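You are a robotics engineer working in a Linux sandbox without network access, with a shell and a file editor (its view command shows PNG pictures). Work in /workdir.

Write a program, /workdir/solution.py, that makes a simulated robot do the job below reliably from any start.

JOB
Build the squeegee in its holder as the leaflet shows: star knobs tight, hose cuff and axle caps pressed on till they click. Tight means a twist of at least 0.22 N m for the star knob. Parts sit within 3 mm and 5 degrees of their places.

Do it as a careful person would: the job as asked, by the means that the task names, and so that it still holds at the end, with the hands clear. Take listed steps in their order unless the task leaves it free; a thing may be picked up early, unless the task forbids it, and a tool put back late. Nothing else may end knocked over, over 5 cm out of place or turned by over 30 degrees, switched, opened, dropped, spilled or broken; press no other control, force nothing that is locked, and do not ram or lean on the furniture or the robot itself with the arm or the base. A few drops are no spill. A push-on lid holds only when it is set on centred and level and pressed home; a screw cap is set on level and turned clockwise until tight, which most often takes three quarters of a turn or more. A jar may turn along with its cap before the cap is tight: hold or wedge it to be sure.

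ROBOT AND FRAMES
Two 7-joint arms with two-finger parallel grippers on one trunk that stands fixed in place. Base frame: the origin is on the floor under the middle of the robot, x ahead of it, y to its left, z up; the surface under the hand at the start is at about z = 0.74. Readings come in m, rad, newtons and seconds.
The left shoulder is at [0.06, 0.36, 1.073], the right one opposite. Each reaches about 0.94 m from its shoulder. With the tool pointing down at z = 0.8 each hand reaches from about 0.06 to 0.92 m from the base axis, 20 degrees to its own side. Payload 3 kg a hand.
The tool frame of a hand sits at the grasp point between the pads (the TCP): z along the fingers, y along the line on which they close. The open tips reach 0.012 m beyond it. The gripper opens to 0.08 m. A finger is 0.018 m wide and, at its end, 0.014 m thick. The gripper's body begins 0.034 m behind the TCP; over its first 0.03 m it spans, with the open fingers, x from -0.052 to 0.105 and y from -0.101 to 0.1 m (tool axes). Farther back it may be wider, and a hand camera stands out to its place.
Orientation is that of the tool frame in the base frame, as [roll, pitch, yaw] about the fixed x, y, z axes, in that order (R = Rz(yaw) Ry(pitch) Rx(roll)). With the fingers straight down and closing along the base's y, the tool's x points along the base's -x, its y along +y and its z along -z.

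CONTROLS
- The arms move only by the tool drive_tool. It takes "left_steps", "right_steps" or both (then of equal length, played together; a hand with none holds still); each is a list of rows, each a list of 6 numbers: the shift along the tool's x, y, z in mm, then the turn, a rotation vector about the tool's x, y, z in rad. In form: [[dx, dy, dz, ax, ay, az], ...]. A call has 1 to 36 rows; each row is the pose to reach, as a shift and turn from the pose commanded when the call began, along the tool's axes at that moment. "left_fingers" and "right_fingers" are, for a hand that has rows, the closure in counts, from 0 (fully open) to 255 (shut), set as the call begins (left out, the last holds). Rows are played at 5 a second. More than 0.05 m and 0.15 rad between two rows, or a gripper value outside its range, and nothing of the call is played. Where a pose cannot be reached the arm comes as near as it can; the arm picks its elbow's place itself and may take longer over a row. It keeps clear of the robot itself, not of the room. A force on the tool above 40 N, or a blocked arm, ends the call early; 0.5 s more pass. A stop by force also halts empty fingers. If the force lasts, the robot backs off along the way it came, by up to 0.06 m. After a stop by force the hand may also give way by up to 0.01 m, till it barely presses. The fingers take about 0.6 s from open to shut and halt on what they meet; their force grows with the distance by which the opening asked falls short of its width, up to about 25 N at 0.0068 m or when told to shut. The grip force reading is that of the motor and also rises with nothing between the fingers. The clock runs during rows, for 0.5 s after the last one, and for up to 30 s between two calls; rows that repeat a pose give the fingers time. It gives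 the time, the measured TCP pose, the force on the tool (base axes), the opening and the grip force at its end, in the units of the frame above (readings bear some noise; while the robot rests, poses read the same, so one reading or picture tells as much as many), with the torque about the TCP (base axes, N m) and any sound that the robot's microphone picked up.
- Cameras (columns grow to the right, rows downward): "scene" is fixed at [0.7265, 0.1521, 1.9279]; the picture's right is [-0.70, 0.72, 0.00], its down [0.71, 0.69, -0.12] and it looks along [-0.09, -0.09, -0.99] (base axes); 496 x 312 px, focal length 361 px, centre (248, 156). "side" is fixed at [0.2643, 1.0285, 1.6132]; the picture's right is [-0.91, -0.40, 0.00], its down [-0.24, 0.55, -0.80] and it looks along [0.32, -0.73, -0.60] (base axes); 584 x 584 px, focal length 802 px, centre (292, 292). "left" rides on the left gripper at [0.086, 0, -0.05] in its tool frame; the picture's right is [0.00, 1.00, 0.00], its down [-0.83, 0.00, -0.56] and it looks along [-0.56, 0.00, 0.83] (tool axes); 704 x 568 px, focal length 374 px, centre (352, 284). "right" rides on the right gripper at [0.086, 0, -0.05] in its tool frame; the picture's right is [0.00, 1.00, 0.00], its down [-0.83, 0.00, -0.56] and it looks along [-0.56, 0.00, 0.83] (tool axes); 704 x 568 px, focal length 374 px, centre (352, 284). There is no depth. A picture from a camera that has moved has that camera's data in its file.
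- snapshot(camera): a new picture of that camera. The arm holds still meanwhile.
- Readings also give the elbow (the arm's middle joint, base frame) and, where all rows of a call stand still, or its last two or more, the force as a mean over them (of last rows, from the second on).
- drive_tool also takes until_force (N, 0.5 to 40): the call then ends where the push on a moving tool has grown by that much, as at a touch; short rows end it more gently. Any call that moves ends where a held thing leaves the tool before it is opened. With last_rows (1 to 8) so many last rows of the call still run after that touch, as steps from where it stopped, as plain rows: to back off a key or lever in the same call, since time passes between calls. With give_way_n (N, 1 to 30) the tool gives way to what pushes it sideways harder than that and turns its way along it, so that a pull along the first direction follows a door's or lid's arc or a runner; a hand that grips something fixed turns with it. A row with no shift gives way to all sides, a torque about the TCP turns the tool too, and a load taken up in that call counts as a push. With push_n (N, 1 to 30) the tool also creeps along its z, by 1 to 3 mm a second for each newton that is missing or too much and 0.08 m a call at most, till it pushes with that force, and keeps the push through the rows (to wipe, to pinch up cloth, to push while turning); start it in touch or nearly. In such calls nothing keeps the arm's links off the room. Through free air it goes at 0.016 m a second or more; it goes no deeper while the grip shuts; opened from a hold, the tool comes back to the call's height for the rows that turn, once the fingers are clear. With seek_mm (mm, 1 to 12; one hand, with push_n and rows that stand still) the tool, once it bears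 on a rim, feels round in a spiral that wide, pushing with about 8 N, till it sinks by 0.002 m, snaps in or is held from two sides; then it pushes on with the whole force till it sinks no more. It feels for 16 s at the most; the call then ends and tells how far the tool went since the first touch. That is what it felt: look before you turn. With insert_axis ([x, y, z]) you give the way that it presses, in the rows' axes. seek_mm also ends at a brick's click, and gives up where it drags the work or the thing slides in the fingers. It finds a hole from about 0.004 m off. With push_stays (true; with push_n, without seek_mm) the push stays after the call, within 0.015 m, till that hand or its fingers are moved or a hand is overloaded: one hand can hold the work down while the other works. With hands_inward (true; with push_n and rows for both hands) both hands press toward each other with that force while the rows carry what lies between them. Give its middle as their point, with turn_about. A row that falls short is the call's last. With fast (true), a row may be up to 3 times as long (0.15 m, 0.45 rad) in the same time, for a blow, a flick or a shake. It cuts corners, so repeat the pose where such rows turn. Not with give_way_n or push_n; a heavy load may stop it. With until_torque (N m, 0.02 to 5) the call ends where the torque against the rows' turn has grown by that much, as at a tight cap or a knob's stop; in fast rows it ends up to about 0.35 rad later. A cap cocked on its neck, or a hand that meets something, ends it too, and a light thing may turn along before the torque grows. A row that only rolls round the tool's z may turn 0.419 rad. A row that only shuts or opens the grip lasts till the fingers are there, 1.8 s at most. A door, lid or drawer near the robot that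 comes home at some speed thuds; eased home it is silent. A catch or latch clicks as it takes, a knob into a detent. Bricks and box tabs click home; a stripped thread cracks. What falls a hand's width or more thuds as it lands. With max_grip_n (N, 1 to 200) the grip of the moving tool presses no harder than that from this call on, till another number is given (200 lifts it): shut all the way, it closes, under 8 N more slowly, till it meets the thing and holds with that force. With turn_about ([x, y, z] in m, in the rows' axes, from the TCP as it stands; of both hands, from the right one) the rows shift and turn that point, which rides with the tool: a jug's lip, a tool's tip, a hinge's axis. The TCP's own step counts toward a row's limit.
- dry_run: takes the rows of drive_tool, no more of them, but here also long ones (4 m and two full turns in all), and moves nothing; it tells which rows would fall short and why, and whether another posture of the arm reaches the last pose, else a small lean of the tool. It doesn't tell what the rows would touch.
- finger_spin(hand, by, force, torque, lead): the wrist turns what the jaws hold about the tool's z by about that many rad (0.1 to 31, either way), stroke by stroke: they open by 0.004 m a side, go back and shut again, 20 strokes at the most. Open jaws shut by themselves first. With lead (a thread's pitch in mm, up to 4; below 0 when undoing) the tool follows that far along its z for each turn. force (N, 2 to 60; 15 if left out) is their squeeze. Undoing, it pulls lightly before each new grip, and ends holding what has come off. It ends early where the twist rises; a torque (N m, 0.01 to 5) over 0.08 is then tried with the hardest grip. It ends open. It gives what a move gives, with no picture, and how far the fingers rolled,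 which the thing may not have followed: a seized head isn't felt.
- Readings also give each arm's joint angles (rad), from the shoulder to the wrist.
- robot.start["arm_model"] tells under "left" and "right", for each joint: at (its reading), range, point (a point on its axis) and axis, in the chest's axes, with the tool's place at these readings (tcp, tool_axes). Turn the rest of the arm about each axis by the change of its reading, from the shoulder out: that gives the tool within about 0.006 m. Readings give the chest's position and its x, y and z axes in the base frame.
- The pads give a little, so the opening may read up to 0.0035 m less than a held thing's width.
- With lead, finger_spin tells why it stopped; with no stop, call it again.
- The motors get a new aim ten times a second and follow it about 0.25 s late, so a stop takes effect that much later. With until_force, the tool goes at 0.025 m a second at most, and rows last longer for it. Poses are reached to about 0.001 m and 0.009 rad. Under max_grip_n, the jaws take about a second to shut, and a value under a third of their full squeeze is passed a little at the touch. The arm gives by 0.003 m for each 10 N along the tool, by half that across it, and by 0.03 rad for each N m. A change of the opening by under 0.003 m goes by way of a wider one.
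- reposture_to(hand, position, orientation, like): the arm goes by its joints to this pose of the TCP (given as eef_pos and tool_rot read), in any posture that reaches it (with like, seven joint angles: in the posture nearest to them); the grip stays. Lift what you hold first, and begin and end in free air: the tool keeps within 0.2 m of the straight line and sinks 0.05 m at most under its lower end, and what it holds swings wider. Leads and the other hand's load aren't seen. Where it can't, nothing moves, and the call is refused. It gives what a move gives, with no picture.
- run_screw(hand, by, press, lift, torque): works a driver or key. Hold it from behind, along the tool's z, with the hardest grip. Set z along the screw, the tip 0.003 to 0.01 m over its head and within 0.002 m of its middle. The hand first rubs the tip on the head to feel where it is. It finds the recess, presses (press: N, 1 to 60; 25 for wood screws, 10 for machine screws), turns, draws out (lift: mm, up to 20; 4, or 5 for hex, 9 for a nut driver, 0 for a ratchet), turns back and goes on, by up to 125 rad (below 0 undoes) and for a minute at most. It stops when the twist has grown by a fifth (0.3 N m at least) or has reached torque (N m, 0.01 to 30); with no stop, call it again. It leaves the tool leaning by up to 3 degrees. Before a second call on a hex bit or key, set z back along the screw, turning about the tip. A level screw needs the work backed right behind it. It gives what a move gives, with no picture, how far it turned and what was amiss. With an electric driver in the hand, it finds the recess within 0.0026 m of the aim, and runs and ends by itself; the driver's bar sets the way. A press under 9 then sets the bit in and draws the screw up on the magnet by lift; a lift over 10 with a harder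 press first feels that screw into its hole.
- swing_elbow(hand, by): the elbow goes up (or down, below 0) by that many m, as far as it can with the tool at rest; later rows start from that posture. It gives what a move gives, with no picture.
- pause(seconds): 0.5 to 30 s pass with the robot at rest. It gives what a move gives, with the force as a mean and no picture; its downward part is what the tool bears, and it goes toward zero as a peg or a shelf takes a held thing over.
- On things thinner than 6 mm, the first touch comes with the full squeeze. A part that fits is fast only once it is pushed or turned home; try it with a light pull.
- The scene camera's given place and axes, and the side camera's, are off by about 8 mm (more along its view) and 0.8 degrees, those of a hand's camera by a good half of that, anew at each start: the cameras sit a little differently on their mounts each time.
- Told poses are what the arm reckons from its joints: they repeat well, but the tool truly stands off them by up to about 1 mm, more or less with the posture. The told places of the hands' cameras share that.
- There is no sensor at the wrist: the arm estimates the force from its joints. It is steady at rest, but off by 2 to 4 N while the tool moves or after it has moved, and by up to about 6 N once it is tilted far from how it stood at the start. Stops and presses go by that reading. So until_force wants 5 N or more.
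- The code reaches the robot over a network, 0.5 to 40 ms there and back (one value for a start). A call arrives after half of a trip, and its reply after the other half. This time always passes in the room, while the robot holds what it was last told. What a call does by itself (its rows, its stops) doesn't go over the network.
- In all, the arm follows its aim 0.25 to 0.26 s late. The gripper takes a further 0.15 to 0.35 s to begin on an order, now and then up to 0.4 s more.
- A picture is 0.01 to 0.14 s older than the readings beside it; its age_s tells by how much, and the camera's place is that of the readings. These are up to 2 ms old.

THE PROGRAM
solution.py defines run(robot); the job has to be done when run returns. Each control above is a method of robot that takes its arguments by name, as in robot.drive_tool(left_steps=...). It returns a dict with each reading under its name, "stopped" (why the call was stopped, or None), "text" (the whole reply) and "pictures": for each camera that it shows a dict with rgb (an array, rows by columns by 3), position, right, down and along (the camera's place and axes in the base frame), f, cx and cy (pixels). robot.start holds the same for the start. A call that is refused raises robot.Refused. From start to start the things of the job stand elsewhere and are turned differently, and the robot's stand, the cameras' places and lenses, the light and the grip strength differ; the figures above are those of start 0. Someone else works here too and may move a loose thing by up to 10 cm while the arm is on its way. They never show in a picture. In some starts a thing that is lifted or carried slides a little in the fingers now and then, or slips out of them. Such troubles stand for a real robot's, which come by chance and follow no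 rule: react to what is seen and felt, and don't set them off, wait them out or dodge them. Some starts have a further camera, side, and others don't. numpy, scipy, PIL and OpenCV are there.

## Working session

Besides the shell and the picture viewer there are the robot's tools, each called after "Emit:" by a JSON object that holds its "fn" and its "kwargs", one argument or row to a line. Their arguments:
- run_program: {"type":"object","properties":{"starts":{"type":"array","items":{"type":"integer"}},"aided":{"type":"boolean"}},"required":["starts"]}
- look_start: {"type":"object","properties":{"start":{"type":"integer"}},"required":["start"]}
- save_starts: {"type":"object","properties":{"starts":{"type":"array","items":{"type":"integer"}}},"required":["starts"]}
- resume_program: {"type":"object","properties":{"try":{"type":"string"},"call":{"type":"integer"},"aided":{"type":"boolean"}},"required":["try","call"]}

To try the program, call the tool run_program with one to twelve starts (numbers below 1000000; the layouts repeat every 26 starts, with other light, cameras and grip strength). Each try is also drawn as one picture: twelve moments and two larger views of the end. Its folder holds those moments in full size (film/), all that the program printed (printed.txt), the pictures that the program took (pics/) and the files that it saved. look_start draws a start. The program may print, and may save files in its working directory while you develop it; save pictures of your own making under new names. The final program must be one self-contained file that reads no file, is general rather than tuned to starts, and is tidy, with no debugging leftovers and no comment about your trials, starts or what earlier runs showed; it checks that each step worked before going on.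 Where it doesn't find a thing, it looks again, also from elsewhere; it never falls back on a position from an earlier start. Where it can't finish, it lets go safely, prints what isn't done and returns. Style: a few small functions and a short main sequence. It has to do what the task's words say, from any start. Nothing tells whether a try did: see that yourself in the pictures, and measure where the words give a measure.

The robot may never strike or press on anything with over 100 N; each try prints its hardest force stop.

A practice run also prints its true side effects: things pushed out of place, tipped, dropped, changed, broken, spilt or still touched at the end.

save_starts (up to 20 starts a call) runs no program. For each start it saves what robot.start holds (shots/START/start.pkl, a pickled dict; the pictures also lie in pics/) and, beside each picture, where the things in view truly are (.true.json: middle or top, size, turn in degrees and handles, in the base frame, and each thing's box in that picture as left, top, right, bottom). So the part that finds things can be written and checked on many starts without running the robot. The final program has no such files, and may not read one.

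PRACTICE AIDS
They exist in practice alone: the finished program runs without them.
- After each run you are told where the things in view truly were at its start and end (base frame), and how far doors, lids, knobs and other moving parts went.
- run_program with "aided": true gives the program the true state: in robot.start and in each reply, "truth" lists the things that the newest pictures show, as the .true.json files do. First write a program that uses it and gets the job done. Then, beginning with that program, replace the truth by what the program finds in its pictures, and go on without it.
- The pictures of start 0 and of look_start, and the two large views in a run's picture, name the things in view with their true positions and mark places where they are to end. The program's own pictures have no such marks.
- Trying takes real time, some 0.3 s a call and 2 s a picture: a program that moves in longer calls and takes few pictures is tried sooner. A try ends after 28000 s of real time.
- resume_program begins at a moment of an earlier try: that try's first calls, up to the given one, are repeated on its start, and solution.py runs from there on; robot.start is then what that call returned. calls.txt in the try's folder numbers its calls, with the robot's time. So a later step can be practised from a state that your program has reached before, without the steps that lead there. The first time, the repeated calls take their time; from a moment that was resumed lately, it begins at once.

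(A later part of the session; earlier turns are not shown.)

```bash
cd /workdir && cat src/10_geometry.py src/20_hand.py
```

```text
"""Builds the squeegee in its holder, step by step as the leaflet shows.

Each hand first calibrates its camera on the slots of the squeegee body. Each part is then
found by its colour, measured by fitting its outline, measured again in the fingers, set on
with a guarded move and checked. The tool leans away from the shoulder to gain reach.
Lengths are in metres and angles in radians; a pose is a 4 x 4 matrix in the base frame.
"""
import re
from contextlib import suppress
from copy import copy
from dataclasses import dataclass, field, replace
from functools import cache
from itertools import product

import cv2
import numpy as np
from scipy.optimize import least_squares
from scipy.spatial.transform import Rotation

TABLE = 0.74
PLATE, PLATE_THICKNESS = 0.052, 0.016   # the top of the body over the bench
ARC = 0.6                   # radius of the body, the strips and the cover
SLOT_OFFSET, SLOT_HALF_WIDTH, SLOT_END = 0.022, 0.0032, 0.1727
STUDS, AXLES = (0.135, 0.06, -0.06, -0.135), (0.205, -0.205)
STUD_TOP, AXLE_TOP, NECK_TOP = 0.0345, 0.0315, 0.047     # over the top of the body
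LOBE = 2 * np.pi / 5        # from one lobe of a knob to the next
LEAD = 0.00125 / 2 / np.pi  # how far a knob sinks for each radian
TIGHT = 0.4                 # N m: the 0.22 asked for, and the error of the reading
UPPER_ARM, FOREARM = 0.3266, 0.3928
TRAVEL = 0.93               # height of the TCP between places
POSTURE = [-0.25, 0.25, 0, 2.0, -0.1, 0.7, -2.8]    # joint angles of an arm at rest


class Setback(Exception):
    """A step did not go as planned."""


# ---------------------------------------------------------------- poses

def shift(x=0.0, y=0.0, z=0.0):
    pose = np.eye(4)
    pose[:3, 3] = x, y, z
    return pose


def turn(x=0.0, y=0.0, z=0.0):
    pose = np.eye(4)
    pose[:3, :3] = Rotation.from_rotvec([x, y, z]).as_matrix()
    return pose


def twist(step):
    return shift(*step[:3]) @ turn(*step[3:])


def untwist(pose):
    return np.r_[pose[:3, 3], Rotation.from_matrix(pose[:3, :3]).as_rotvec()]


def apply(pose, points):
    return np.asarray(points) @ pose[:3, :3].T + pose[:3, 3]


inv = np.linalg.inv
DOWN = np.diag([-1.0, 1.0, -1.0, 1.0])


def tool(position, yaw, lean=0.0, roll=0.0):
    """A tool pose. At yaw 0 the camera is on the robot's side; a lean lifts the camera."""
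    return shift(*position) @ turn(z=yaw) @ turn(y=lean) @ turn(x=roll) @ DOWN


def raised(pose, by):
    return shift(z=by) @ pose


def at_height(pose, z):
    return raised(pose, z - pose[2, 3])


def heading(pose):
    return np.arctan2(pose[1, 0], pose[0, 0])


def wrapped(angle):
    return (angle + np.pi) % (2 * np.pi) - np.pi


def distance(a, b):
    return np.linalg.norm(a[:3, 3] - b[:3, 3])


def sag(y):
    """How far the arc runs ahead of its middle at y."""
    return ARC - np.sqrt(ARC ** 2 - np.square(y))


def on_arc(y, z=0.0, x=0.0):
    return shift(sag(y) + x, y, z)


def slid(pose, by):
    """The pose of an arc that has slid along itself."""
    return pose @ shift(ARC) @ turn(z=by / ARC) @ shift(-ARC)


# ---------------------------------------------------------------- parts

def ring(radius, z, count=32, lobes=0.0):
    angle = np.linspace(0, 2 * np.pi, count, endpoint=False)
    radius = radius + lobes * np.cos(5 * angle)
    return np.c_[radius * np.cos(angle), radius * np.sin(angle), np.full(count, z)]


def turned(*profile):
    """A convex turned piece, from (radius, height) pairs in millimetres."""
    return [np.vstack([ring(r / 1000, z / 1000) for r, z in profile])]


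def swept(half_length, *sections):
    """Convex pieces of an arc, from cross-sections of (half width, height) in millimetres."""
    pieces, stations = [], np.linspace(-half_length, half_length, 19)
    for section in sections:
        cuts = [[(sag(y) + side * w / 1000, y, z / 1000) for w, z in section for side in (-1, 1)]
                for y in stations]
        pieces += [np.array(a + b) for a, b in zip(cuts, cuts[1:])]
    return pieces


def slab(half_length, half_width, tip, tip_width, *heights):
    """Convex pieces of a flat arc with chamfered ends."""
    ends = [np.array([(sag(y) + side * w / 1000, end * y, z / 1000) for side in (-1, 1) for z in heights
                      for y, w in ((half_length, half_width), (tip, tip_width))]) for end in (-1, 1)]
    return swept(half_length, [(half_width, z) for z in heights]) + ends


def star():
    """Convex pieces of the star knob: its hub and the wedges of its five-lobed head."""
    rings = [ring(r / 1000, z / 1000, 40, 0.00175) for r, z in ((14.9, 13.8), (15.7, 14.7), (15.7, 24), (13.7, 26))]
    wedges = [np.array([r[j] for r in rings for j in (i - 1, i)] + [(0, 0, 0.0138), (0, 0, 0.026)])
              for i in range(40)]
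    return wedges + turned((8.2, 0), (9.2, 1), (9.2, 14))


@dataclass(eq=False)
class Kind:
    name: str
    pieces: list
    contrast: tuple         # weights of R, G and B in which the part outshines its background
    hue: tuple              # log(R/G) and log(B/G) under the bench's white balance, where it is pale
    grip_width: float
    grip_height: float = 0.002                  # of the fingertips over the part's foot
    brightness: tuple = (25, 400)
    hue_spread: float = 0.3
    fill: float = 0.6                           # least share of its outline that has this colour
    rims: list = field(default_factory=list)    # dark holes in the top, as (x, y, z, radius)
    wall: float = 0.0                           # how far off its axis a ring is taken by its wall
    squeeze: float = 200

    def __post_init__(self):
        corners = np.vstack(self.pieces)
        radii = np.linalg.norm(corners[:, :2], axis=1)
        self.height, self.radius = corners[:, 2].max(), radii.max()
        self.grip_top = corners[radii > min(self.grip_width / 2, self.radius) - 0.0002, 2].max()


@dataclass(eq=False)
class Part:
    kind: Kind
    pose: np.ndarray
    score: float = 0.0


WARM, WHITE = (1, 0, -1), (1, 0, 0)
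STRIP = swept(0.17, [(1.4, 0), (2.2, 1), (2.2, 40)], [(4.8, 40), (4.8, 48.2), (4, 49)])
PLAIN = Kind("plain rubber strip", STRIP, (1, -1, 0), (0.85, -0.05), 0.0096)
NOTCHED = Kind("notched rubber strip", STRIP, (0, 1, -1), (0.41, -0.87), 0.0096)
COVER = Kind("clamp cover", swept(0.168, [(27.5, 0), (27.5, 9)]), (0, 0, -1), (-0.04, 0.09), 0.055,
             brightness=(40, 125), hue_spread=0.12)
WASHER = Kind("thick washer", turned((11.5, 0), (12.15, 0.6), (12.15, 7.4), (11.5, 8)), (2, 0, -1.3), (-0.02, 0.03),
              0.024, brightness=(140, 400), hue_spread=0.11)
KNOB = Kind("star knob", star(), WARM, (0.04, -0.55), 0.034, 0.0085, brightness=(70, 400))
GRID = Kind("debris grid", turned((11, 0), (11, 17.4), (10.4, 18)), WARM, (0.6, -0.41), 0.022, 0.0105, hue_spread=0.34,
            fill=0.45)
SEAL = Kind("neck seal", turned((22, 0), (22.6, 0.7), (22.6, 7.3), (22, 8)), (-1, 2, -1), (-0.72, -0.32), 0.009,
            0.003, hue_spread=0.45, fill=0.45, wall=0.018, squeeze=6)
CUFF = Kind("hose cuff", turned((18.6, 0), (19.6, 1), (19.6, 49.6), (18.6, 50.6)), (-1.4, 0, 1), (-0.7, 0.55),
            0.039, 0.028)
BUSH = Kind("flanged bush", turned((11.4, 0), (11.9, 0.5), (11.9, 2.5)) + turned((8, 2.5), (8, 19.6), (6.5, 21)),
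            WARM, (0.13, -0.52), 0.016, 0.005, hue_spread=0.4)
WHEEL = Kind("bumper wheel", turned((25.5, 0), (27, 1.5), (27, 15.5), (25.5, 17)), WHITE, (-0.03, 0.04), 0.054,
             0.006, brightness=(150, 400), hue_spread=0.12, fill=0.45, rims=[(0, 0, 0.017, 0.0168)])
CAP = Kind("axle cap", turned((10.3, 0), (11, 0.7), (11, 12.4), (7, 14.5), (1, 15.2)), (1, -1, 0), (0.75, -0.02),
           0.022, 0.002)
ARCS = (PLAIN, NOTCHED, COVER)
ROUND = (WASHER, KNOB, GRID, SEAL, CUFF, BUSH, WHEEL, CAP)
# What shows best of a part in the fingers and of one that is sunk into the body, and which marks another's post.
HUBS = {WHEEL: replace(WHEEL, pieces=turned((16.8, 17), (16.8, 17.1)), contrast=(-1, 0, 0), rims=[])}
SHOWING = {PLAIN: STRIP[18:], NOTCHED: STRIP[18:], GRID: turned((11, 13), (11, 17.4), (10.4, 18))}
GUIDES = {KNOB: WASHER, CUFF: SEAL, WHEEL: BUSH, CAP: WHEEL}

PINS, PIN_RADIUS = (0.1, -0.1), 0.0035
POSTS = [(0, 0.015, NECK_TOP), *((y, 0.004, STUD_TOP) for y in STUDS), *((y, 0.004, AXLE_TOP) for y in AXLES)]
POST_PIECES = [apply(on_arc(y), np.vstack([ring(radius, 0), ring(radius, top)])) for y, radius, top in POSTS]
BODY_PIECES = (slab(0.21, 30.5, 0.223, 17, -16, 0) + POST_PIECES
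               + slab(0.186, 38.6, 0.1985, 27, -52, -46) + swept(0.172, [(25, -46), (25, -16)]))


# ---------------------------------------------------------------- moving

class Hand:
    """One arm with its gripper and camera. Both hands share one dict of readings."""

    def __init__(self, robot, name, readings):
        self.robot, self.name, self.readings = robot, name, readings
        self.side = 1 if name == "left" else -1
        model = robot.start["arm_model"][name]
        self.shoulder = np.add(readings["chest position"], model["point"][0])
        self.aim = self.pose
        self.mount = np.zeros(6)        # true place of the camera, from its told place
        self.body = None                # the squeegee body as this hand sees it
        self.gain = bench_gain(robot.start["pictures"][name])
        self.source = None              # the pose in which it took what it holds
        self.clicked = False

    def read(self, what):
        return np.array(self.readings[f"{self.name}_{what}"])

    @property
    def pose(self):
        pose = shift(*self.read("eef_pos"))
        pose[:3, :3] = Rotation.from_euler("xyz", self.read("tool_rot")).as_matrix()
        return pose

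    @property
    def width(self):
        return float(self.read("gripper_width"))

    def bearing(self, position):
        return np.arctan2(position[1] - self.shoulder[1], position[0] - self.shoulder[0])

    def wrist(self, pose):
        """How far the shoulder is from the wrist along and across the tool, and the last joint's turn."""
        x, y, z = (self.shoulder - pose[:3, 3]) @ pose[:3, :3]
        middle = -self.side * 0.8
        return z + 0.207, np.hypot(x, y) - 0.088, middle + wrapped(np.arctan2(y, x) - middle)

    def angles(self, pose):
        """Position, tilt vector and yaw of a tool pose, the yaw within the wrist's travel."""
        axis = np.cross([0, 0, -1], pose[:3, 2])
        sine = np.linalg.norm(axis)
        tilt = axis * np.arctan2(sine, -pose[2, 2]) / max(sine, 1e-12)
        near = self.bearing(pose[:3, 3]) + self.wrist(pose)[2]
        return np.r_[pose[:3, 3], tilt, near + wrapped(heading(turn(*-tilt) @ pose @ DOWN) - near)]

    def reaches(self, *poses, spare=0.006):
        """Whether the arm is long enough for the poses, and its last two joints have the travel."""
        for along, across, roll in map(self.wrist, poses):
            length = np.hypot(along, across)
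            if not (0.25 < length < UPPER_ARM + FOREARM - spare and -3.55 < self.side * roll < 1.98):
                return False
            elbow = np.arccos((length ** 2 + FOREARM ** 2 - UPPER_ARM ** 2) / (2 * length * FOREARM))
            if np.arctan2(across, -along) - elbow < -0.33:
                return False
        return True

    def play(self, poses, width=None, **options):
        """Plays one row for each pose. Returns why the call ended early, or None."""
        rows = [untwist(inv(self.aim) @ pose) * [1000, 1000, 1000, 1, 1, 1] for pose in poses]
        options[self.name + "_steps"] = np.round(rows, 5).tolist()
        if width is not None:
            options[self.name + "_fingers"] = int(np.clip(round(255 * (1 - width / 0.08)), 0, 255))
        try:
            reply = self.robot.drive_tool(**options)
        except self.robot.Refused as refusal:
            raise Setback(f"a move was refused: {refusal}") from refusal
        self.readings.update(reply)
        self.clicked |= bool(re.search(r"heard:.*(click|snap)", reply["text"]))
        short = "out of reach" if "out of reach" in reply["text"] else None
        ended = reply["stopped"] or short
        self.aim = self.pose if ended else poses[-1]
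        return ended

    def path(self, goals, pace):
        poses, start = [], self.angles(self.aim)
        for goal in map(self.angles, goals):
            step = goal - start
            swing = np.linalg.norm(step[3:6]) + abs(step[6])
            count = int(max(np.linalg.norm(step[:3]) / pace, swing / 0.14)) + 1
            for q in np.linspace(start, goal, count + 1)[1:]:
                poses.append(shift(*q[:3]) @ turn(*q[3:6]) @ turn(z=q[6]) @ DOWN)
            start = goal
        return poses

    def go(self, *goals, width=None, pace=0.045, settle=2):
        """Moves through free air by way of the goals."""
        poses = self.path(goals, pace)
        poses += poses[-1:] * settle
        while poses:
            swings = [np.linalg.norm(untwist(inv(self.aim) @ pose)[3:]) for pose in poses[:36]]
            count = next((i for i, swing in enumerate(swings) if swing > 2.8), len(swings))
            ended = self.play(poses[:count], width)
            if ended:
                raise Setback(f"the {self.name} hand was stopped: {ended}")
            poses, width = poses[count:], None
        if settle and distance(self.pose, self.aim) > 0.001:
            self.aim = self.pose

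    def trim(self, goal, width=None):
        """Moves to the goal and takes up what the arm leaves of the way."""
        self.go(goal, width=width)
        miss = untwist(inv(self.pose) @ goal)
        if np.linalg.norm(miss[:3]) > 0.0004 or np.linalg.norm(miss[3:]) > 0.004:
            self.play([self.aim @ twist(miss)] * 2)

    def travel(self, goal, width=None, height=TRAVEL, pace=0.045):
        """Goes up, across and down to the goal."""
        up = at_height(self.aim, max(height, self.aim[2, 3]))
        self.go(up, at_height(goal, max(height, goal[2, 3])), goal, width=width, pace=pace)

    def feel(self, *goals, force=6, pace=0.004):
        """Moves gently by way of the goals. Returns whether it met something."""
        poses = self.path(goals, pace)
        start = self.pose
        met = self.play(poses[:35] + poses[-1:], until_force=force)
        if met and force < 8 and distance(self.pose, start) < 0.002:    # the reading jumps as the arm sets off
            met = self.play(poses[:35] + poses[-1:], until_force=force)
        return bool(met)

    def seek(self, force=10):
        """Presses down and feels round for the way in. Returns whether it found one."""
        ended = self.play([self.aim] * 2, push_n=force, seek_mm=4, insert_axis=(-self.aim[2, :3]).tolist())
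        self.aim = self.pose
        return bool(ended)

    def grip(self, width, squeeze=200):
        self.play([self.aim], width, max_grip_n=squeeze)

    def take(self, kind, squeeze=None):
        """Shuts the fingers on a part and checks that they hold it."""
        self.grip(0, squeeze or kind.squeeze)
        if not -0.005 < self.width - kind.grip_width < 0.006:
            raise Setback(f"the fingers missed the {kind.name}")
        self.source, self.clicked = self.aim, False

    def let_go(self, play=0.008):
        self.grip(self.width + play)
        self.source = None
        self.go(raised(self.aim, 0.05))

    def look(self):
        return View(self.robot.snapshot(camera=self.name)["pictures"][self.name], self)

    @property
    def twisted(self):
        """Whether the shoulder has drifted toward a posture in which it runs out of travel."""
        return abs(self.read("joint angles")[[0, 2]]).max() > 1.25

    def park(self):
        rest = tool(np.r_[self.shoulder[:2] + [0.62, self.side * 0.15], 1.0], -self.side * 2.6, 0.2)
        with suppress(Setback):
            if distance(self.aim, rest) > 0.01:
                self.travel(rest)
        if self.twisted and self.aim[2, 3] > TRAVEL - 0.01:
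            with suppress(self.robot.Refused):
                self.readings.update(self.robot.reposture_to(
                    hand=self.name, position=rest[:3, 3].tolist(), like=POSTURE,
                    orientation=Rotation.from_matrix(rest[:3, :3]).as_euler("xyz").tolist()))
                self.aim = self.pose
```

```bash
cd /workdir && cat src/30_vision.py src/40_survey.py
```

```text
# ---------------------------------------------------------------- seeing

BENCH = np.array([135.0, 163.0, 188.0], np.float32)
# Edges of a finger pad's outline: both ends (mm from the pad's face) and the normal in the picture.
PAD_EDGES = [((7.3, 1, 9.8), (7.3, 7, 9.8), (0, -1)),
             ((-8.75, 1, -6.3), (-8.75, 7, -6.3), (0, 1)),
             ((-8.75, 0, -5.5), (-8.75, 0, 0), (-0.94, 0.33)),
             ((-8.6, 0, 8.2), (-6, 0, 11.2), (-1, 0))]


def sample(image, pixels):
    pixels = pixels.astype(np.float32)
    return cv2.remap(image, pixels[..., 0], pixels[..., 1], cv2.INTER_LINEAR,
                     borderMode=cv2.BORDER_REPLICATE)


def hues(rgb):
    light = np.log(rgb + 4)
    return light[..., [0, 2]] - light[..., 1:2]


def bench_gain(picture):
    """Gains of R, G and B that give the bench its usual colour in this camera."""
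    view = View(picture)
    patch, seen = view.from_above(cv2.blur(view.rgb, (5, 5)), TABLE, (0.76, picture["position"][1]), (0.16, 0.3), 0.008)
    hue = hues(patch[seen]) @ [1, 1j]
    commonest = max(hue[::5], key=lambda value: np.sum(abs(hue - value) < 0.03))
    return BENCH / np.percentile(patch[seen][abs(hue - commonest) < 0.04], 65, axis=0)


def finger_pieces(width):
    """Convex pieces of both fingers in the tool frame."""
    tip = [(x, y, z) for x in (-0.0095, 0.0095) for y in (0, 0.0135) for z in (-0.006, 0.012)]
    shank = [(x, y, z) for x in (-0.0105, 0.0105)
             for y, z in ((0.008, -0.006), (0.0135, -0.006), (0.027, -0.022), (0.01, -0.036), (0.027, -0.036))]
    return [(np.array(piece) + [0, width / 2, 0]) * [1, side, 1] for piece in (tip, shank) for side in (-1, 1)]


class View:
    """A picture with its camera; that of a hand is white balanced and knows what is hidden."""

    def __init__(self, picture, hand=None):
        self.rgb = picture["rgb"].astype(np.float32)
        self.told = shift(*picture["position"])
        axes = np.array([picture["right"], picture["down"], picture["along"]]).T
        self.told[:3, :3] = Rotation.from_matrix(axes).as_matrix()
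        self.focal, self.centre = picture["f"], np.array([picture["cx"], picture["cy"]]) - 0.5
        self.mount = hand.mount if hand else np.zeros(6)
        self.open = np.pad(np.ones(np.subtract(self.rgb.shape[:2], 6), np.uint8), 3)
        if hand:
            self.tcp = hand.pose
            self.rgb *= hand.gain
            self.expose()
            self.hide(finger_pieces(hand.width), self.tcp, 3 if hand.mount.any() else 25)

    def expose(self):
        coarse = cv2.blur(self.rgb, (5, 5))[::5, ::5]
        bench = coarse[np.linalg.norm(hues(coarse) - hues(BENCH), axis=-1) < 0.05]
        if len(bench) > 300:
            self.rgb *= BENCH[1] / np.percentile(bench[:, 1], 65)

    @property
    def camera(self):
        return self.told @ twist(self.mount)

    def project(self, points, camera=None):
        local = apply(inv(self.camera if camera is None else camera), points)
        return local[..., :2] / np.maximum(local[..., 2:], 0.01) * self.focal + self.centre

    def ground(self, pixel, z):
        """The point at height z that is seen at this pixel."""
        camera = self.camera
        ray = camera[:3, :3] @ np.r_[(np.asarray(pixel) - self.centre) / self.focal, 1]
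        return camera[:3, 3] + ray * (z - camera[2, 3]) / min(ray[2], -1e-6)

    def shows(self, pixels):
        return sample(self.open, pixels[None])[0] > 0

    def hulls(self, pieces, pose):
        """The outline in the picture of each piece, as its corners and their pixels."""
        pixels = np.split(self.project(apply(pose, np.vstack(pieces))), np.cumsum([len(p) for p in pieces]))
        for corners, spots in zip(pieces, pixels):
            order = cv2.convexHull(spots.astype(np.float32), returnPoints=False)[:, 0]
            yield corners[order], spots[order]

    def paint(self, pieces, pose):
        mask = np.zeros_like(self.open)
        for _, spots in self.hulls(pieces, pose):
            cv2.fillConvexPoly(mask, np.round(spots * 16).astype(np.int32), 1, shift=4)
        return mask

    def hide(self, pieces, pose, margin=4):
        self.open[cv2.dilate(self.paint(pieces, pose), np.ones((2 * margin + 1,) * 2)) > 0] = 0

    def channel(self, weights):
        return cv2.GaussianBlur(self.rgb @ np.float32(weights), (0, 0), 0.8)

    def coloured(self, kind):
        """Mask of the pixels that have the colour of this kind of part."""
        rgb = cv2.GaussianBlur(self.rgb, (0, 0), 0.8)
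        light, hue, wanted = rgb.mean(axis=-1), hues(rgb) @ [1, 1j], complex(*kind.hue)
        if abs(wanted) < 0.2:
            near = abs(hue - wanted) < kind.hue_spread
        else:
            near = (abs(hue) > 0.55 * abs(wanted)) & (abs(np.angle(hue / wanted)) < kind.hue_spread)
        return (near & (light > kind.brightness[0]) & (light < kind.brightness[1])).astype(np.uint8) & self.open

    def from_above(self, image, z, middle, half, step):
        """The image laid on the plane at height z (rows along x), and where it is seen."""
        x, y = (m + np.arange(-round(h / step), round(h / step) + 1) * step for m, h in zip(middle, half))
        pixels = self.project(np.stack(np.broadcast_arrays(x[:, None], y[None], z), axis=-1))
        return sample(image, pixels), sample(self.open, pixels) > 0


def find_edges(image, pixels, normals, reach):
    """The steepest fall of the image along each normal: its offset in pixels and its steepness."""
    offsets = np.arange(-reach - 1, reach + 1.1, 0.5)
    lines = pixels[:, None] + offsets[:, None] * normals[:, None]
    along = (normals[:, ::-1] * [1, -1])[:, None]
    profile = sum(sample(image, lines + k * along) for k in (-1, 0, 1)) / 3
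    fall, offsets = profile[:, :-2] - profile[:, 2:], offsets[1:-1]
    best = np.argmax((fall * np.exp(-0.5 * (offsets / reach) ** 2))[:, 1:-1], axis=1) + 1
    before, peak, after = (fall[np.arange(len(best)), best + k] for k in (-1, 0, 1))
    nudge = (before - after) / np.minimum(before - 2 * peak + after, -1e-6) / 4
    return offsets[best] + np.clip(nudge, -0.5, 0.5), np.where(peak >= np.maximum(before, after), peak, 0)


def image_normals(view, pose, points, outward):
    """Normals in the picture of level edges with these outward directions."""
    pixels = view.project(apply(pose, points))
    along = view.project(apply(pose, points + 1e-4 * np.cross(outward, [0, 0, 1]))) - pixels
    out = view.project(apply(pose, points + 1e-4 * outward)) - pixels
    normals = along[:, ::-1] * [1, -1] / np.linalg.norm(along, axis=1, keepdims=True)
    return normals * np.sign(np.sum(normals * out, axis=1, keepdims=True))


def outline(view, kind, pose):
    """Points on the visible outline of a part, with their outward normals in the picture."""
    corners, spots = zip(*view.hulls(kind.pieces, pose))
    start, end = np.vstack(corners), np.vstack([np.roll(c, -1, axis=0) for c in corners])
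    sides = np.vstack([np.roll(s, -1, axis=0) - s for s in spots])
    lengths = np.linalg.norm(sides, axis=1) + 1e-9
    counts = np.clip(np.ceil(lengths / 5), 1, 12).astype(int)
    index = np.repeat(np.arange(len(counts)), counts)
    share = (np.arange(len(index)) - (np.cumsum(counts) - counts)[index] + 0.5) / counts[index]
    points = start[index] + share[:, None] * (end - start)[index]
    normals = (sides[:, ::-1] * [1, -1] / lengths[:, None])[index]
    pixels = view.project(apply(pose, points))
    outer = sample(view.paint(kind.pieces, pose) * 255, (pixels + 1.6 * normals)[None])[0] < 100
    points, normals = points[outer], normals[outer]
    for x, y, z, radius in kind.rims:
        rim = ring(radius, z) + [x, y, 0]
        points = np.vstack([points, rim])
        normals = np.vstack([normals, image_normals(view, pose, rim, -ring(1, 0))])
    return points, normals


def slot_edges(view, _, pose):
    """Points on the edges of the body's slots and pin holes, with normals toward the dark side."""
    points, outward = [], []
    y, across = np.linspace(-0.168, 0.168, 70), np.linspace(-0.0018, 0.0018, 6)
    for slot in (-SLOT_OFFSET, SLOT_OFFSET):
        for side in (-1, 1):
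            points += [np.c_[sag(y) + slot + side * SLOT_HALF_WIDTH, y, 0 * y],
                       np.c_[sag(SLOT_END) + slot + across, side * SLOT_END + 0 * across, 0 * across]]
            outward += [-side * np.c_[1 + 0 * y, -y / ARC, 0 * y], np.tile([0, -side, 0], (len(across), 1))]
    points = np.vstack(points + [apply(on_arc(y), ring(PIN_RADIUS, 0, 20)) for y in PINS])
    outward = np.vstack(outward + [-ring(1, 0, 20) for _ in PINS])
    behind = sample(view.paint(POST_PIECES, pose) * 255, view.project(apply(pose, points))[None])[0] > 0
    return points[~behind], image_normals(view, pose, points[~behind], outward[~behind])


def match_edges(view, image, kind, pose, reach, edges):
    """Model points, their normals, the pixels where edges were found, and which count."""
    points, normals = edges(view, kind, pose)
    pixels = view.project(apply(pose, points))
    shown = view.shows(pixels)
    if shown.sum() < 12:
        raise Setback("a part is out of sight")
    points, normals, pixels = points[shown], normals[shown], pixels[shown]
    offsets, steepness = find_edges(image, pixels, normals, reach)
    return points, normals, pixels + offsets[:, None] * normals, steepness > max(4, 0.15 * np.percentile(steepness, 80))


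def fit(view, kind, pose, spread, frame=None, reaches=(8, 4, 2), edges=outline):
    """Fits a pose to the edges in a view; spread says how free it is along the frame's axes.

    Returns the pose and the share of the outline that lies on an edge of the picture.
    """
    image = view.channel(kind.contrast if kind else (1 / 3, 1 / 3, 1 / 3))
    frame = pose if frame is None else frame
    spread, local, step = np.array(spread), inv(frame) @ pose, np.zeros(6)
    for reach in reaches:
        points, normals, found, clear = match_edges(view, image, kind, pose, reach, edges)

        def misses(trial):
            spots = view.project(apply(frame @ twist(trial * spread) @ local, points))
            return np.sum((spots - found) * normals, axis=1)

        slopes = np.array([misses(step + d) - misses(step - d) for d in 1e-3 * np.eye(6)]).T / 2e-3
        for _ in range(4):
            miss = misses(step)
            weighted = slopes.T * clear / (1 + (miss / (0.25 * reach + 0.2)) ** 2)
            step = step - np.linalg.solve(weighted @ slopes + np.eye(6), weighted @ miss + step)
        pose = frame @ twist(step * spread) @ local
    return pose, np.mean(clear & (abs(misses(step)) < 1.3))


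def match_arc(view, image, z, bands):
    """The pose on the plane at z where the image is high along bands of (x, half width, half length, value)."""
    step, middle, half = 0.002, np.array([0.74, 0.0]), np.array([0.34, 0.65])
    plan, seen = view.from_above(image, z, middle, half, step)
    plan[~seen] = np.median(plan[seen])
    grid = np.stack(np.meshgrid(np.arange(-70, 71), np.arange(-125, 126), [0], indexing="ij"), axis=-1)[:, :, 0] * step
    best = (-np.inf, None)
    for yaw in np.arange(-0.4, 0.41, 0.02):
        x, y, _ = apply(turn(z=-yaw), grid).transpose(2, 0, 1)
        pattern = np.zeros(x.shape, np.float32)
        for offset, half_width, half_length, value in bands:
            pattern[(abs(x - sag(y) - offset) < half_width) & (abs(y) < half_length)] = value
        pattern[pattern < 0] *= pattern[pattern > 0].sum() / -pattern[pattern < 0].sum()
        scores = cv2.filter2D(plan, -1, pattern / pattern[pattern > 0].sum(), borderType=cv2.BORDER_REPLICATE)
        cell = np.unravel_index(np.argmax(scores), scores.shape)
        if scores[cell] > best[0]:
            best = (scores[cell], shift(*(middle - half + np.array(cell) * step), z) @ turn(z=yaw))
    return best[1]


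LEVEL = (0.02, 0.02, 0.0003, 0, 0, 0.2)     # spread of a part that stands on the bench


def find_body(view):
    bands = [(0, 0.042, 0.24, -1), (0, 0.03, 0.222, 1),
             (-SLOT_OFFSET, 0.003, SLOT_END, -4), (SLOT_OFFSET, 0.003, SLOT_END, -4)]
    guess = match_arc(view, view.channel(WHITE), TABLE + PLATE, bands)
    guesses = [slid(guess, by) for by in np.arange(-0.03, 0.031, 0.005)]
    fits = [fit(view, None, pose, (0.02, 0.02, 0.01, 0.01, 0.01, 0.1), reaches=(6, 4, 3, 2), edges=slot_edges)
            for pose in guesses]
    return max(fits, key=lambda result: result[1])


def pad_edges(views, width):
    """Points on the outline of both finger pads (tool frame), their normals, and where they are seen."""
    image = -np.mean([view.channel((1 / 3,) * 3) for view in views], axis=0)
    shifts = np.stack(np.meshgrid(np.arange(-45, 46), np.arange(-45, 46)), axis=-1).reshape(-1, 1, 2)
    results = []
    for side in (-1, 1):
        points = np.vstack([np.linspace(a, b, 8) for a, b, _ in PAD_EDGES]) / 1000
        points = (points + [0, width / 2, 0]) * [1, side, 1]
        normals = np.repeat([normal for _, _, normal in PAD_EDGES], 8, axis=0) * [side, 1]
        trials = views[0].project(apply(views[0].tcp, points)) + shifts
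        falls = sample(image, trials - 1.5 * normals) - sample(image, trials + 1.5 * normals)
        pixels = trials[np.argmax(np.minimum(falls, 30).sum(axis=1))]
        offsets, steepness = find_edges(image, pixels, normals, 2)
        results.append((points, normals, pixels + offsets[:, None] * normals, steepness > 4))
    return [np.concatenate(pair) for pair in zip(*results)]


def calibrate(hand, views):
    """Finds the camera's true mount and the body's pose from the slots and the finger pads."""
    fits = [find_body(view) for view in views]
    sightings = [(view, match_edges(view, view.channel((1 / 3,) * 3), None, pose, 2, slot_edges))
                 for view, (pose, support) in zip(views, fits) if support > 0.4]
    if len(sightings) < 3:
        raise Setback("the body was not seen clearly")
    pads = pad_edges(views, hand.width)
    rough = max(fits, key=lambda result: result[1])[0]
    rough = shift(*rough[:2, 3], TABLE + PLATE) @ turn(z=heading(rough))
    spread = np.r_[[0.005] * 3, [0.008] * 3, 0.02, 0.02, 0.001, 1e-5, 1e-5, 0.05,
                   ([0.0004] * 3 + [0.001] * 3) * len(sightings)]

    def gaps(view, mount, pose, edges):
        points, normals, found, clear = edges
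        spots = view.project(apply(pose, points), view.told @ twist(mount))
        return np.sum((spots - found) * normals, axis=1)[clear]

    def misses(trial):
        mount, offset, *errors = (trial * spread).reshape(-1, 6)
        slots = [0.4 * gaps(view, mount, rough @ twist(offset) @ twist(error), edges)
                 for (view, edges), error in zip(sightings, errors)]
        return np.concatenate([trial, gaps(views[0], mount, views[0].tcp, pads), *slots])

    solution = least_squares(misses, np.zeros(len(spread)), loss="soft_l1").x * spread
    hand.mount, hand.body = solution[:6], rough @ twist(solution[6:12])


def match_ends(view, kind, pose):
    """Slides a long part along its arc to where it best covers its colour."""
    votes = 2.0 * view.coloured(kind) - view.open
    return max((slid(pose, by) for by in sorted(np.arange(-0.04, 0.041, 0.002), key=abs)),
               key=lambda trial: np.sum(votes * view.paint(kind.pieces, trial)))


def measure(view, kind, guess, spread=LEVEL, frame=None):
    """Fits a part near the guess, and scores it from 0 to 1 by its edges and its colour."""
    colour, best = view.coloured(kind), Part(kind, guess)
    for angle in (0, 0.42, -0.42) if kind is KNOB else (0,):
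        try:
            pose, support = fit(view, kind, guess @ turn(z=angle), spread, frame)
        except Setback:
            continue
        shape = view.paint(kind.pieces, pose)
        near, far = (cv2.dilate(shape, np.ones((size, size))) for size in (7, 17))
        fill, spill = (np.sum(colour & area) / max(np.sum(view.open & area), 30) for area in (shape, far - near))
        score = support * min(fill / kind.fill, 1) * max(1 - 2 * spill, 0)
        if score > best.score:
            best = Part(kind, pose, score)
    return best


def spot(view, kind):
    """What may be parts of this kind that stand on the bench in this view."""
    colour = view.coloured(kind).astype(np.float32)
    if kind not in ROUND:
        width = kind.grip_width / 2
        guess = match_arc(view, colour, TABLE + 0.9 * kind.height, [(0, width + 0.01, 0.19, -1), (0, width, 0.17, 1)])
        guesses = [match_ends(view, kind, measure(view, kind, at_height(guess, TABLE)).pose)]
    else:
        step, middle, half = 0.002, np.array([0.77, 0.0]), np.array([0.26, 0.76])
        plan, _ = view.from_above(colour, TABLE + 0.7 * kind.height, middle, half, step)
        size = round(kind.radius / step / 0.9) | 1
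        scores = cv2.GaussianBlur(plan, (0, 0), 0.7 * size) - cv2.GaussianBlur(plan, (0, 0), 1.6 * size)
        peaks = np.argwhere((scores > 0.07) & (scores == cv2.dilate(scores, np.ones((2 * size + 1,) * 2))))
        guesses = [shift(*(middle - half + peak * step), TABLE) for peak in peaks]
    return [measure(view, kind, guess) for guess in guesses]


# ---------------------------------------------------------------- finding things

class Job:
    """The two hands, the parts that lie loose on the bench and those that are built in."""

    def __init__(self, robot):
        readings = dict(robot.start)
        self.hands = [Hand(robot, name, readings) for name in ("left", "right")]
        self.loose = []
        self.built = []         # poses in the body's frame
        self.leaflet = []       # convex pieces
        self.missed = None      # where the part now in work was last seen
        self.tried = []         # the poses in which it could not be gripped

    def use(self, hand):
        """Takes the other hand out of the way, and untwists this one."""
        for other in self.hands:
            if other is not hand or hand.twisted:
                other.park()
        return hand

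    def beside_body(self):
        """The hand on whose side the body stands."""
        return self.use(self.hands[0 if self.hands[0].body[1, 3] > -0.02 else 1])

    def look_at_bench(self, hand):
        view = hand.look()
        view.hide(BODY_PIECES, hand.body)
        for part in self.built:
            view.hide(part.kind.pieces, hand.body @ part.pose)
        return view

    def notice(self, view, kinds):
        """Brings the list of loose parts up to date with a view."""
        found = [part for kind in kinds for part in spot(view, kind)]
        found += [measure(view, part.kind, part.pose) for part in self.loose if part.kind in kinds]
        seen = []
        for part in sorted(found, key=lambda part: -part.score):
            if part.score > 0.35 and not any(same(part, other) for other in seen):
                seen.append(part)
        for part in seen:
            rivals = [other for other in self.loose if same(part, other)]
            if all(other.score < part.score + 0.2 * (other.kind is part.kind) for other in rivals):
                self.loose = [other for other in self.loose if other not in rivals] + [part]


def same(part, other):
    if part.kind in ROUND and other.kind in ROUND:
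        return distance(part.pose, other.pose) < 0.7 * (part.kind.radius + other.kind.radius)
    return part.kind is other.kind


def overlook(hand, spot, yaw, pitch, span):
    """The tool pose from which the camera looks at a spot from this far away."""
    pose = tool((0, 0, 0), yaw, pitch)
    sight = apply(pose, [0.086, 0, -0.05]) + span * apply(pose, [-0.38, 0, 0.925])
    return within_reach(hand, shift(*(np.asarray(spot) - sight)) @ pose)


def within_reach(hand, pose):
    for _ in range(60):
        if not hand.reaches(pose):
            pose = shift(*0.01 * (hand.shoulder - pose[:3, 3]) * [1, 1, 0]) @ pose
    return pose


def learn_body(hand):
    """Looks at the body from several sides to calibrate the hand's camera."""
    side = hand.side
    hand.travel(overlook(hand, (0.8, side * 0.08, TABLE + PLATE), -side * np.pi, 0.4, 0.3), width=0.08)
    views = [hand.look()]
    body, _ = find_body(views[0])
    for y, yaw, lean, height in ((0.05, 0, -0.3, 0.12), (0.12, np.pi / 2, 0, 0.1), (0.12, np.pi, 0.45, 0.085)):
        hand.go(within_reach(hand, tool(apply(body, [-0.02, side * y, height]), -side * yaw, lean)), settle=3)
        views.append(hand.look())
    calibrate(hand, views)


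def leaflet_pieces(view, body):
    """Steps that rise from the foot of the leaflet, if it is seen behind the body."""
    step, middle, half = 0.005, body[:2, 3] + [0.22, 0], np.array([0.16, 0.4])
    plan, seen = view.from_above(cv2.blur(view.rgb, (3, 3)), TABLE, middle, half, step)
    other = np.uint8(seen & (np.linalg.norm(hues(plan) - hues(BENCH), axis=-1) > 0.13))
    patches = cv2.findContours(other, cv2.RETR_EXTERNAL, cv2.CHAIN_APPROX_SIMPLE)[0]
    feet = [middle - half + patch[:, 0, ::-1] * step for patch in patches if np.ptp(patch[:, 0, 0]) * step > 0.12]
    return [np.c_[foot + [back - step, 0], np.full(len(foot), TABLE + 0.02 + 2.7 * back)]
            for foot in feet for back in np.arange(0, 0.08, 0.008)]


def scan(job, hand, x, y, span):
    """Looks down at a place on the bench and notes the small parts there."""
    job.use(hand).travel(overlook(hand, (x, y, TABLE), -hand.side * np.pi, 0.4, span), width=0.08)
    view = job.look_at_bench(hand)
    job.notice(view, ROUND)
    return view


def survey(job):
    for hand in job.hands[::-1]:
        learn_body(job.use(hand))
        for x, y, span in ((0.02, 0.13, 0.36), (0, 0.45, 0.36), (-0.13, 0.33, 0.33)):
            job.leaflet += leaflet_pieces(scan(job, hand, *apply(hand.body, (x, hand.side * y, 0))[:2], span), hand.body)
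    find_round(job, ROUND)


def find_round(job, kinds):
    """The loose parts of these kinds; looks all over the bench while some are missing."""
    def known():
        return [part for part in job.loose if part.kind in kinds]

    wanted = sum(kind in kinds for _, kind, _ in STEPS[len(job.built):])
    for x, y, side in product((-0.11, 0.07), (0.3, 0.06, 0.52), (1, -1)):
        if len(known()) < wanted:
            place = apply(job.hands[0].body, (x, side * y, 0))
            scan(job, job.hands[int(place[1] < 0)], *place[:2], 0.28)
    if not known():
        raise Setback(f"no {kinds[0].name} was found")
    return known()


def find_arc(job, hand, kind):
    """Looks for a strip or the cover, from more than one place if need be."""
    for x, y, span in ((-0.125, 0.0, 0.34), (-0.07, 0.12, 0.4), (-0.15, -0.1, 0.4)):
        place = apply(hand.body, (x, hand.side * y, -PLATE))
        hand.travel(overlook(hand, place, -hand.side * np.pi, 0.4, span), width=0.08)
        job.loose = [part for part in job.loose if part.kind in ROUND]
        job.notice(job.look_at_bench(hand), ARCS[ARCS.index(kind):] + ROUND)
        for part in job.loose:
            if part.kind is kind:
                job.loose.remove(part)
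                return part
    raise Setback(f"the {kind.name} was not found")
```

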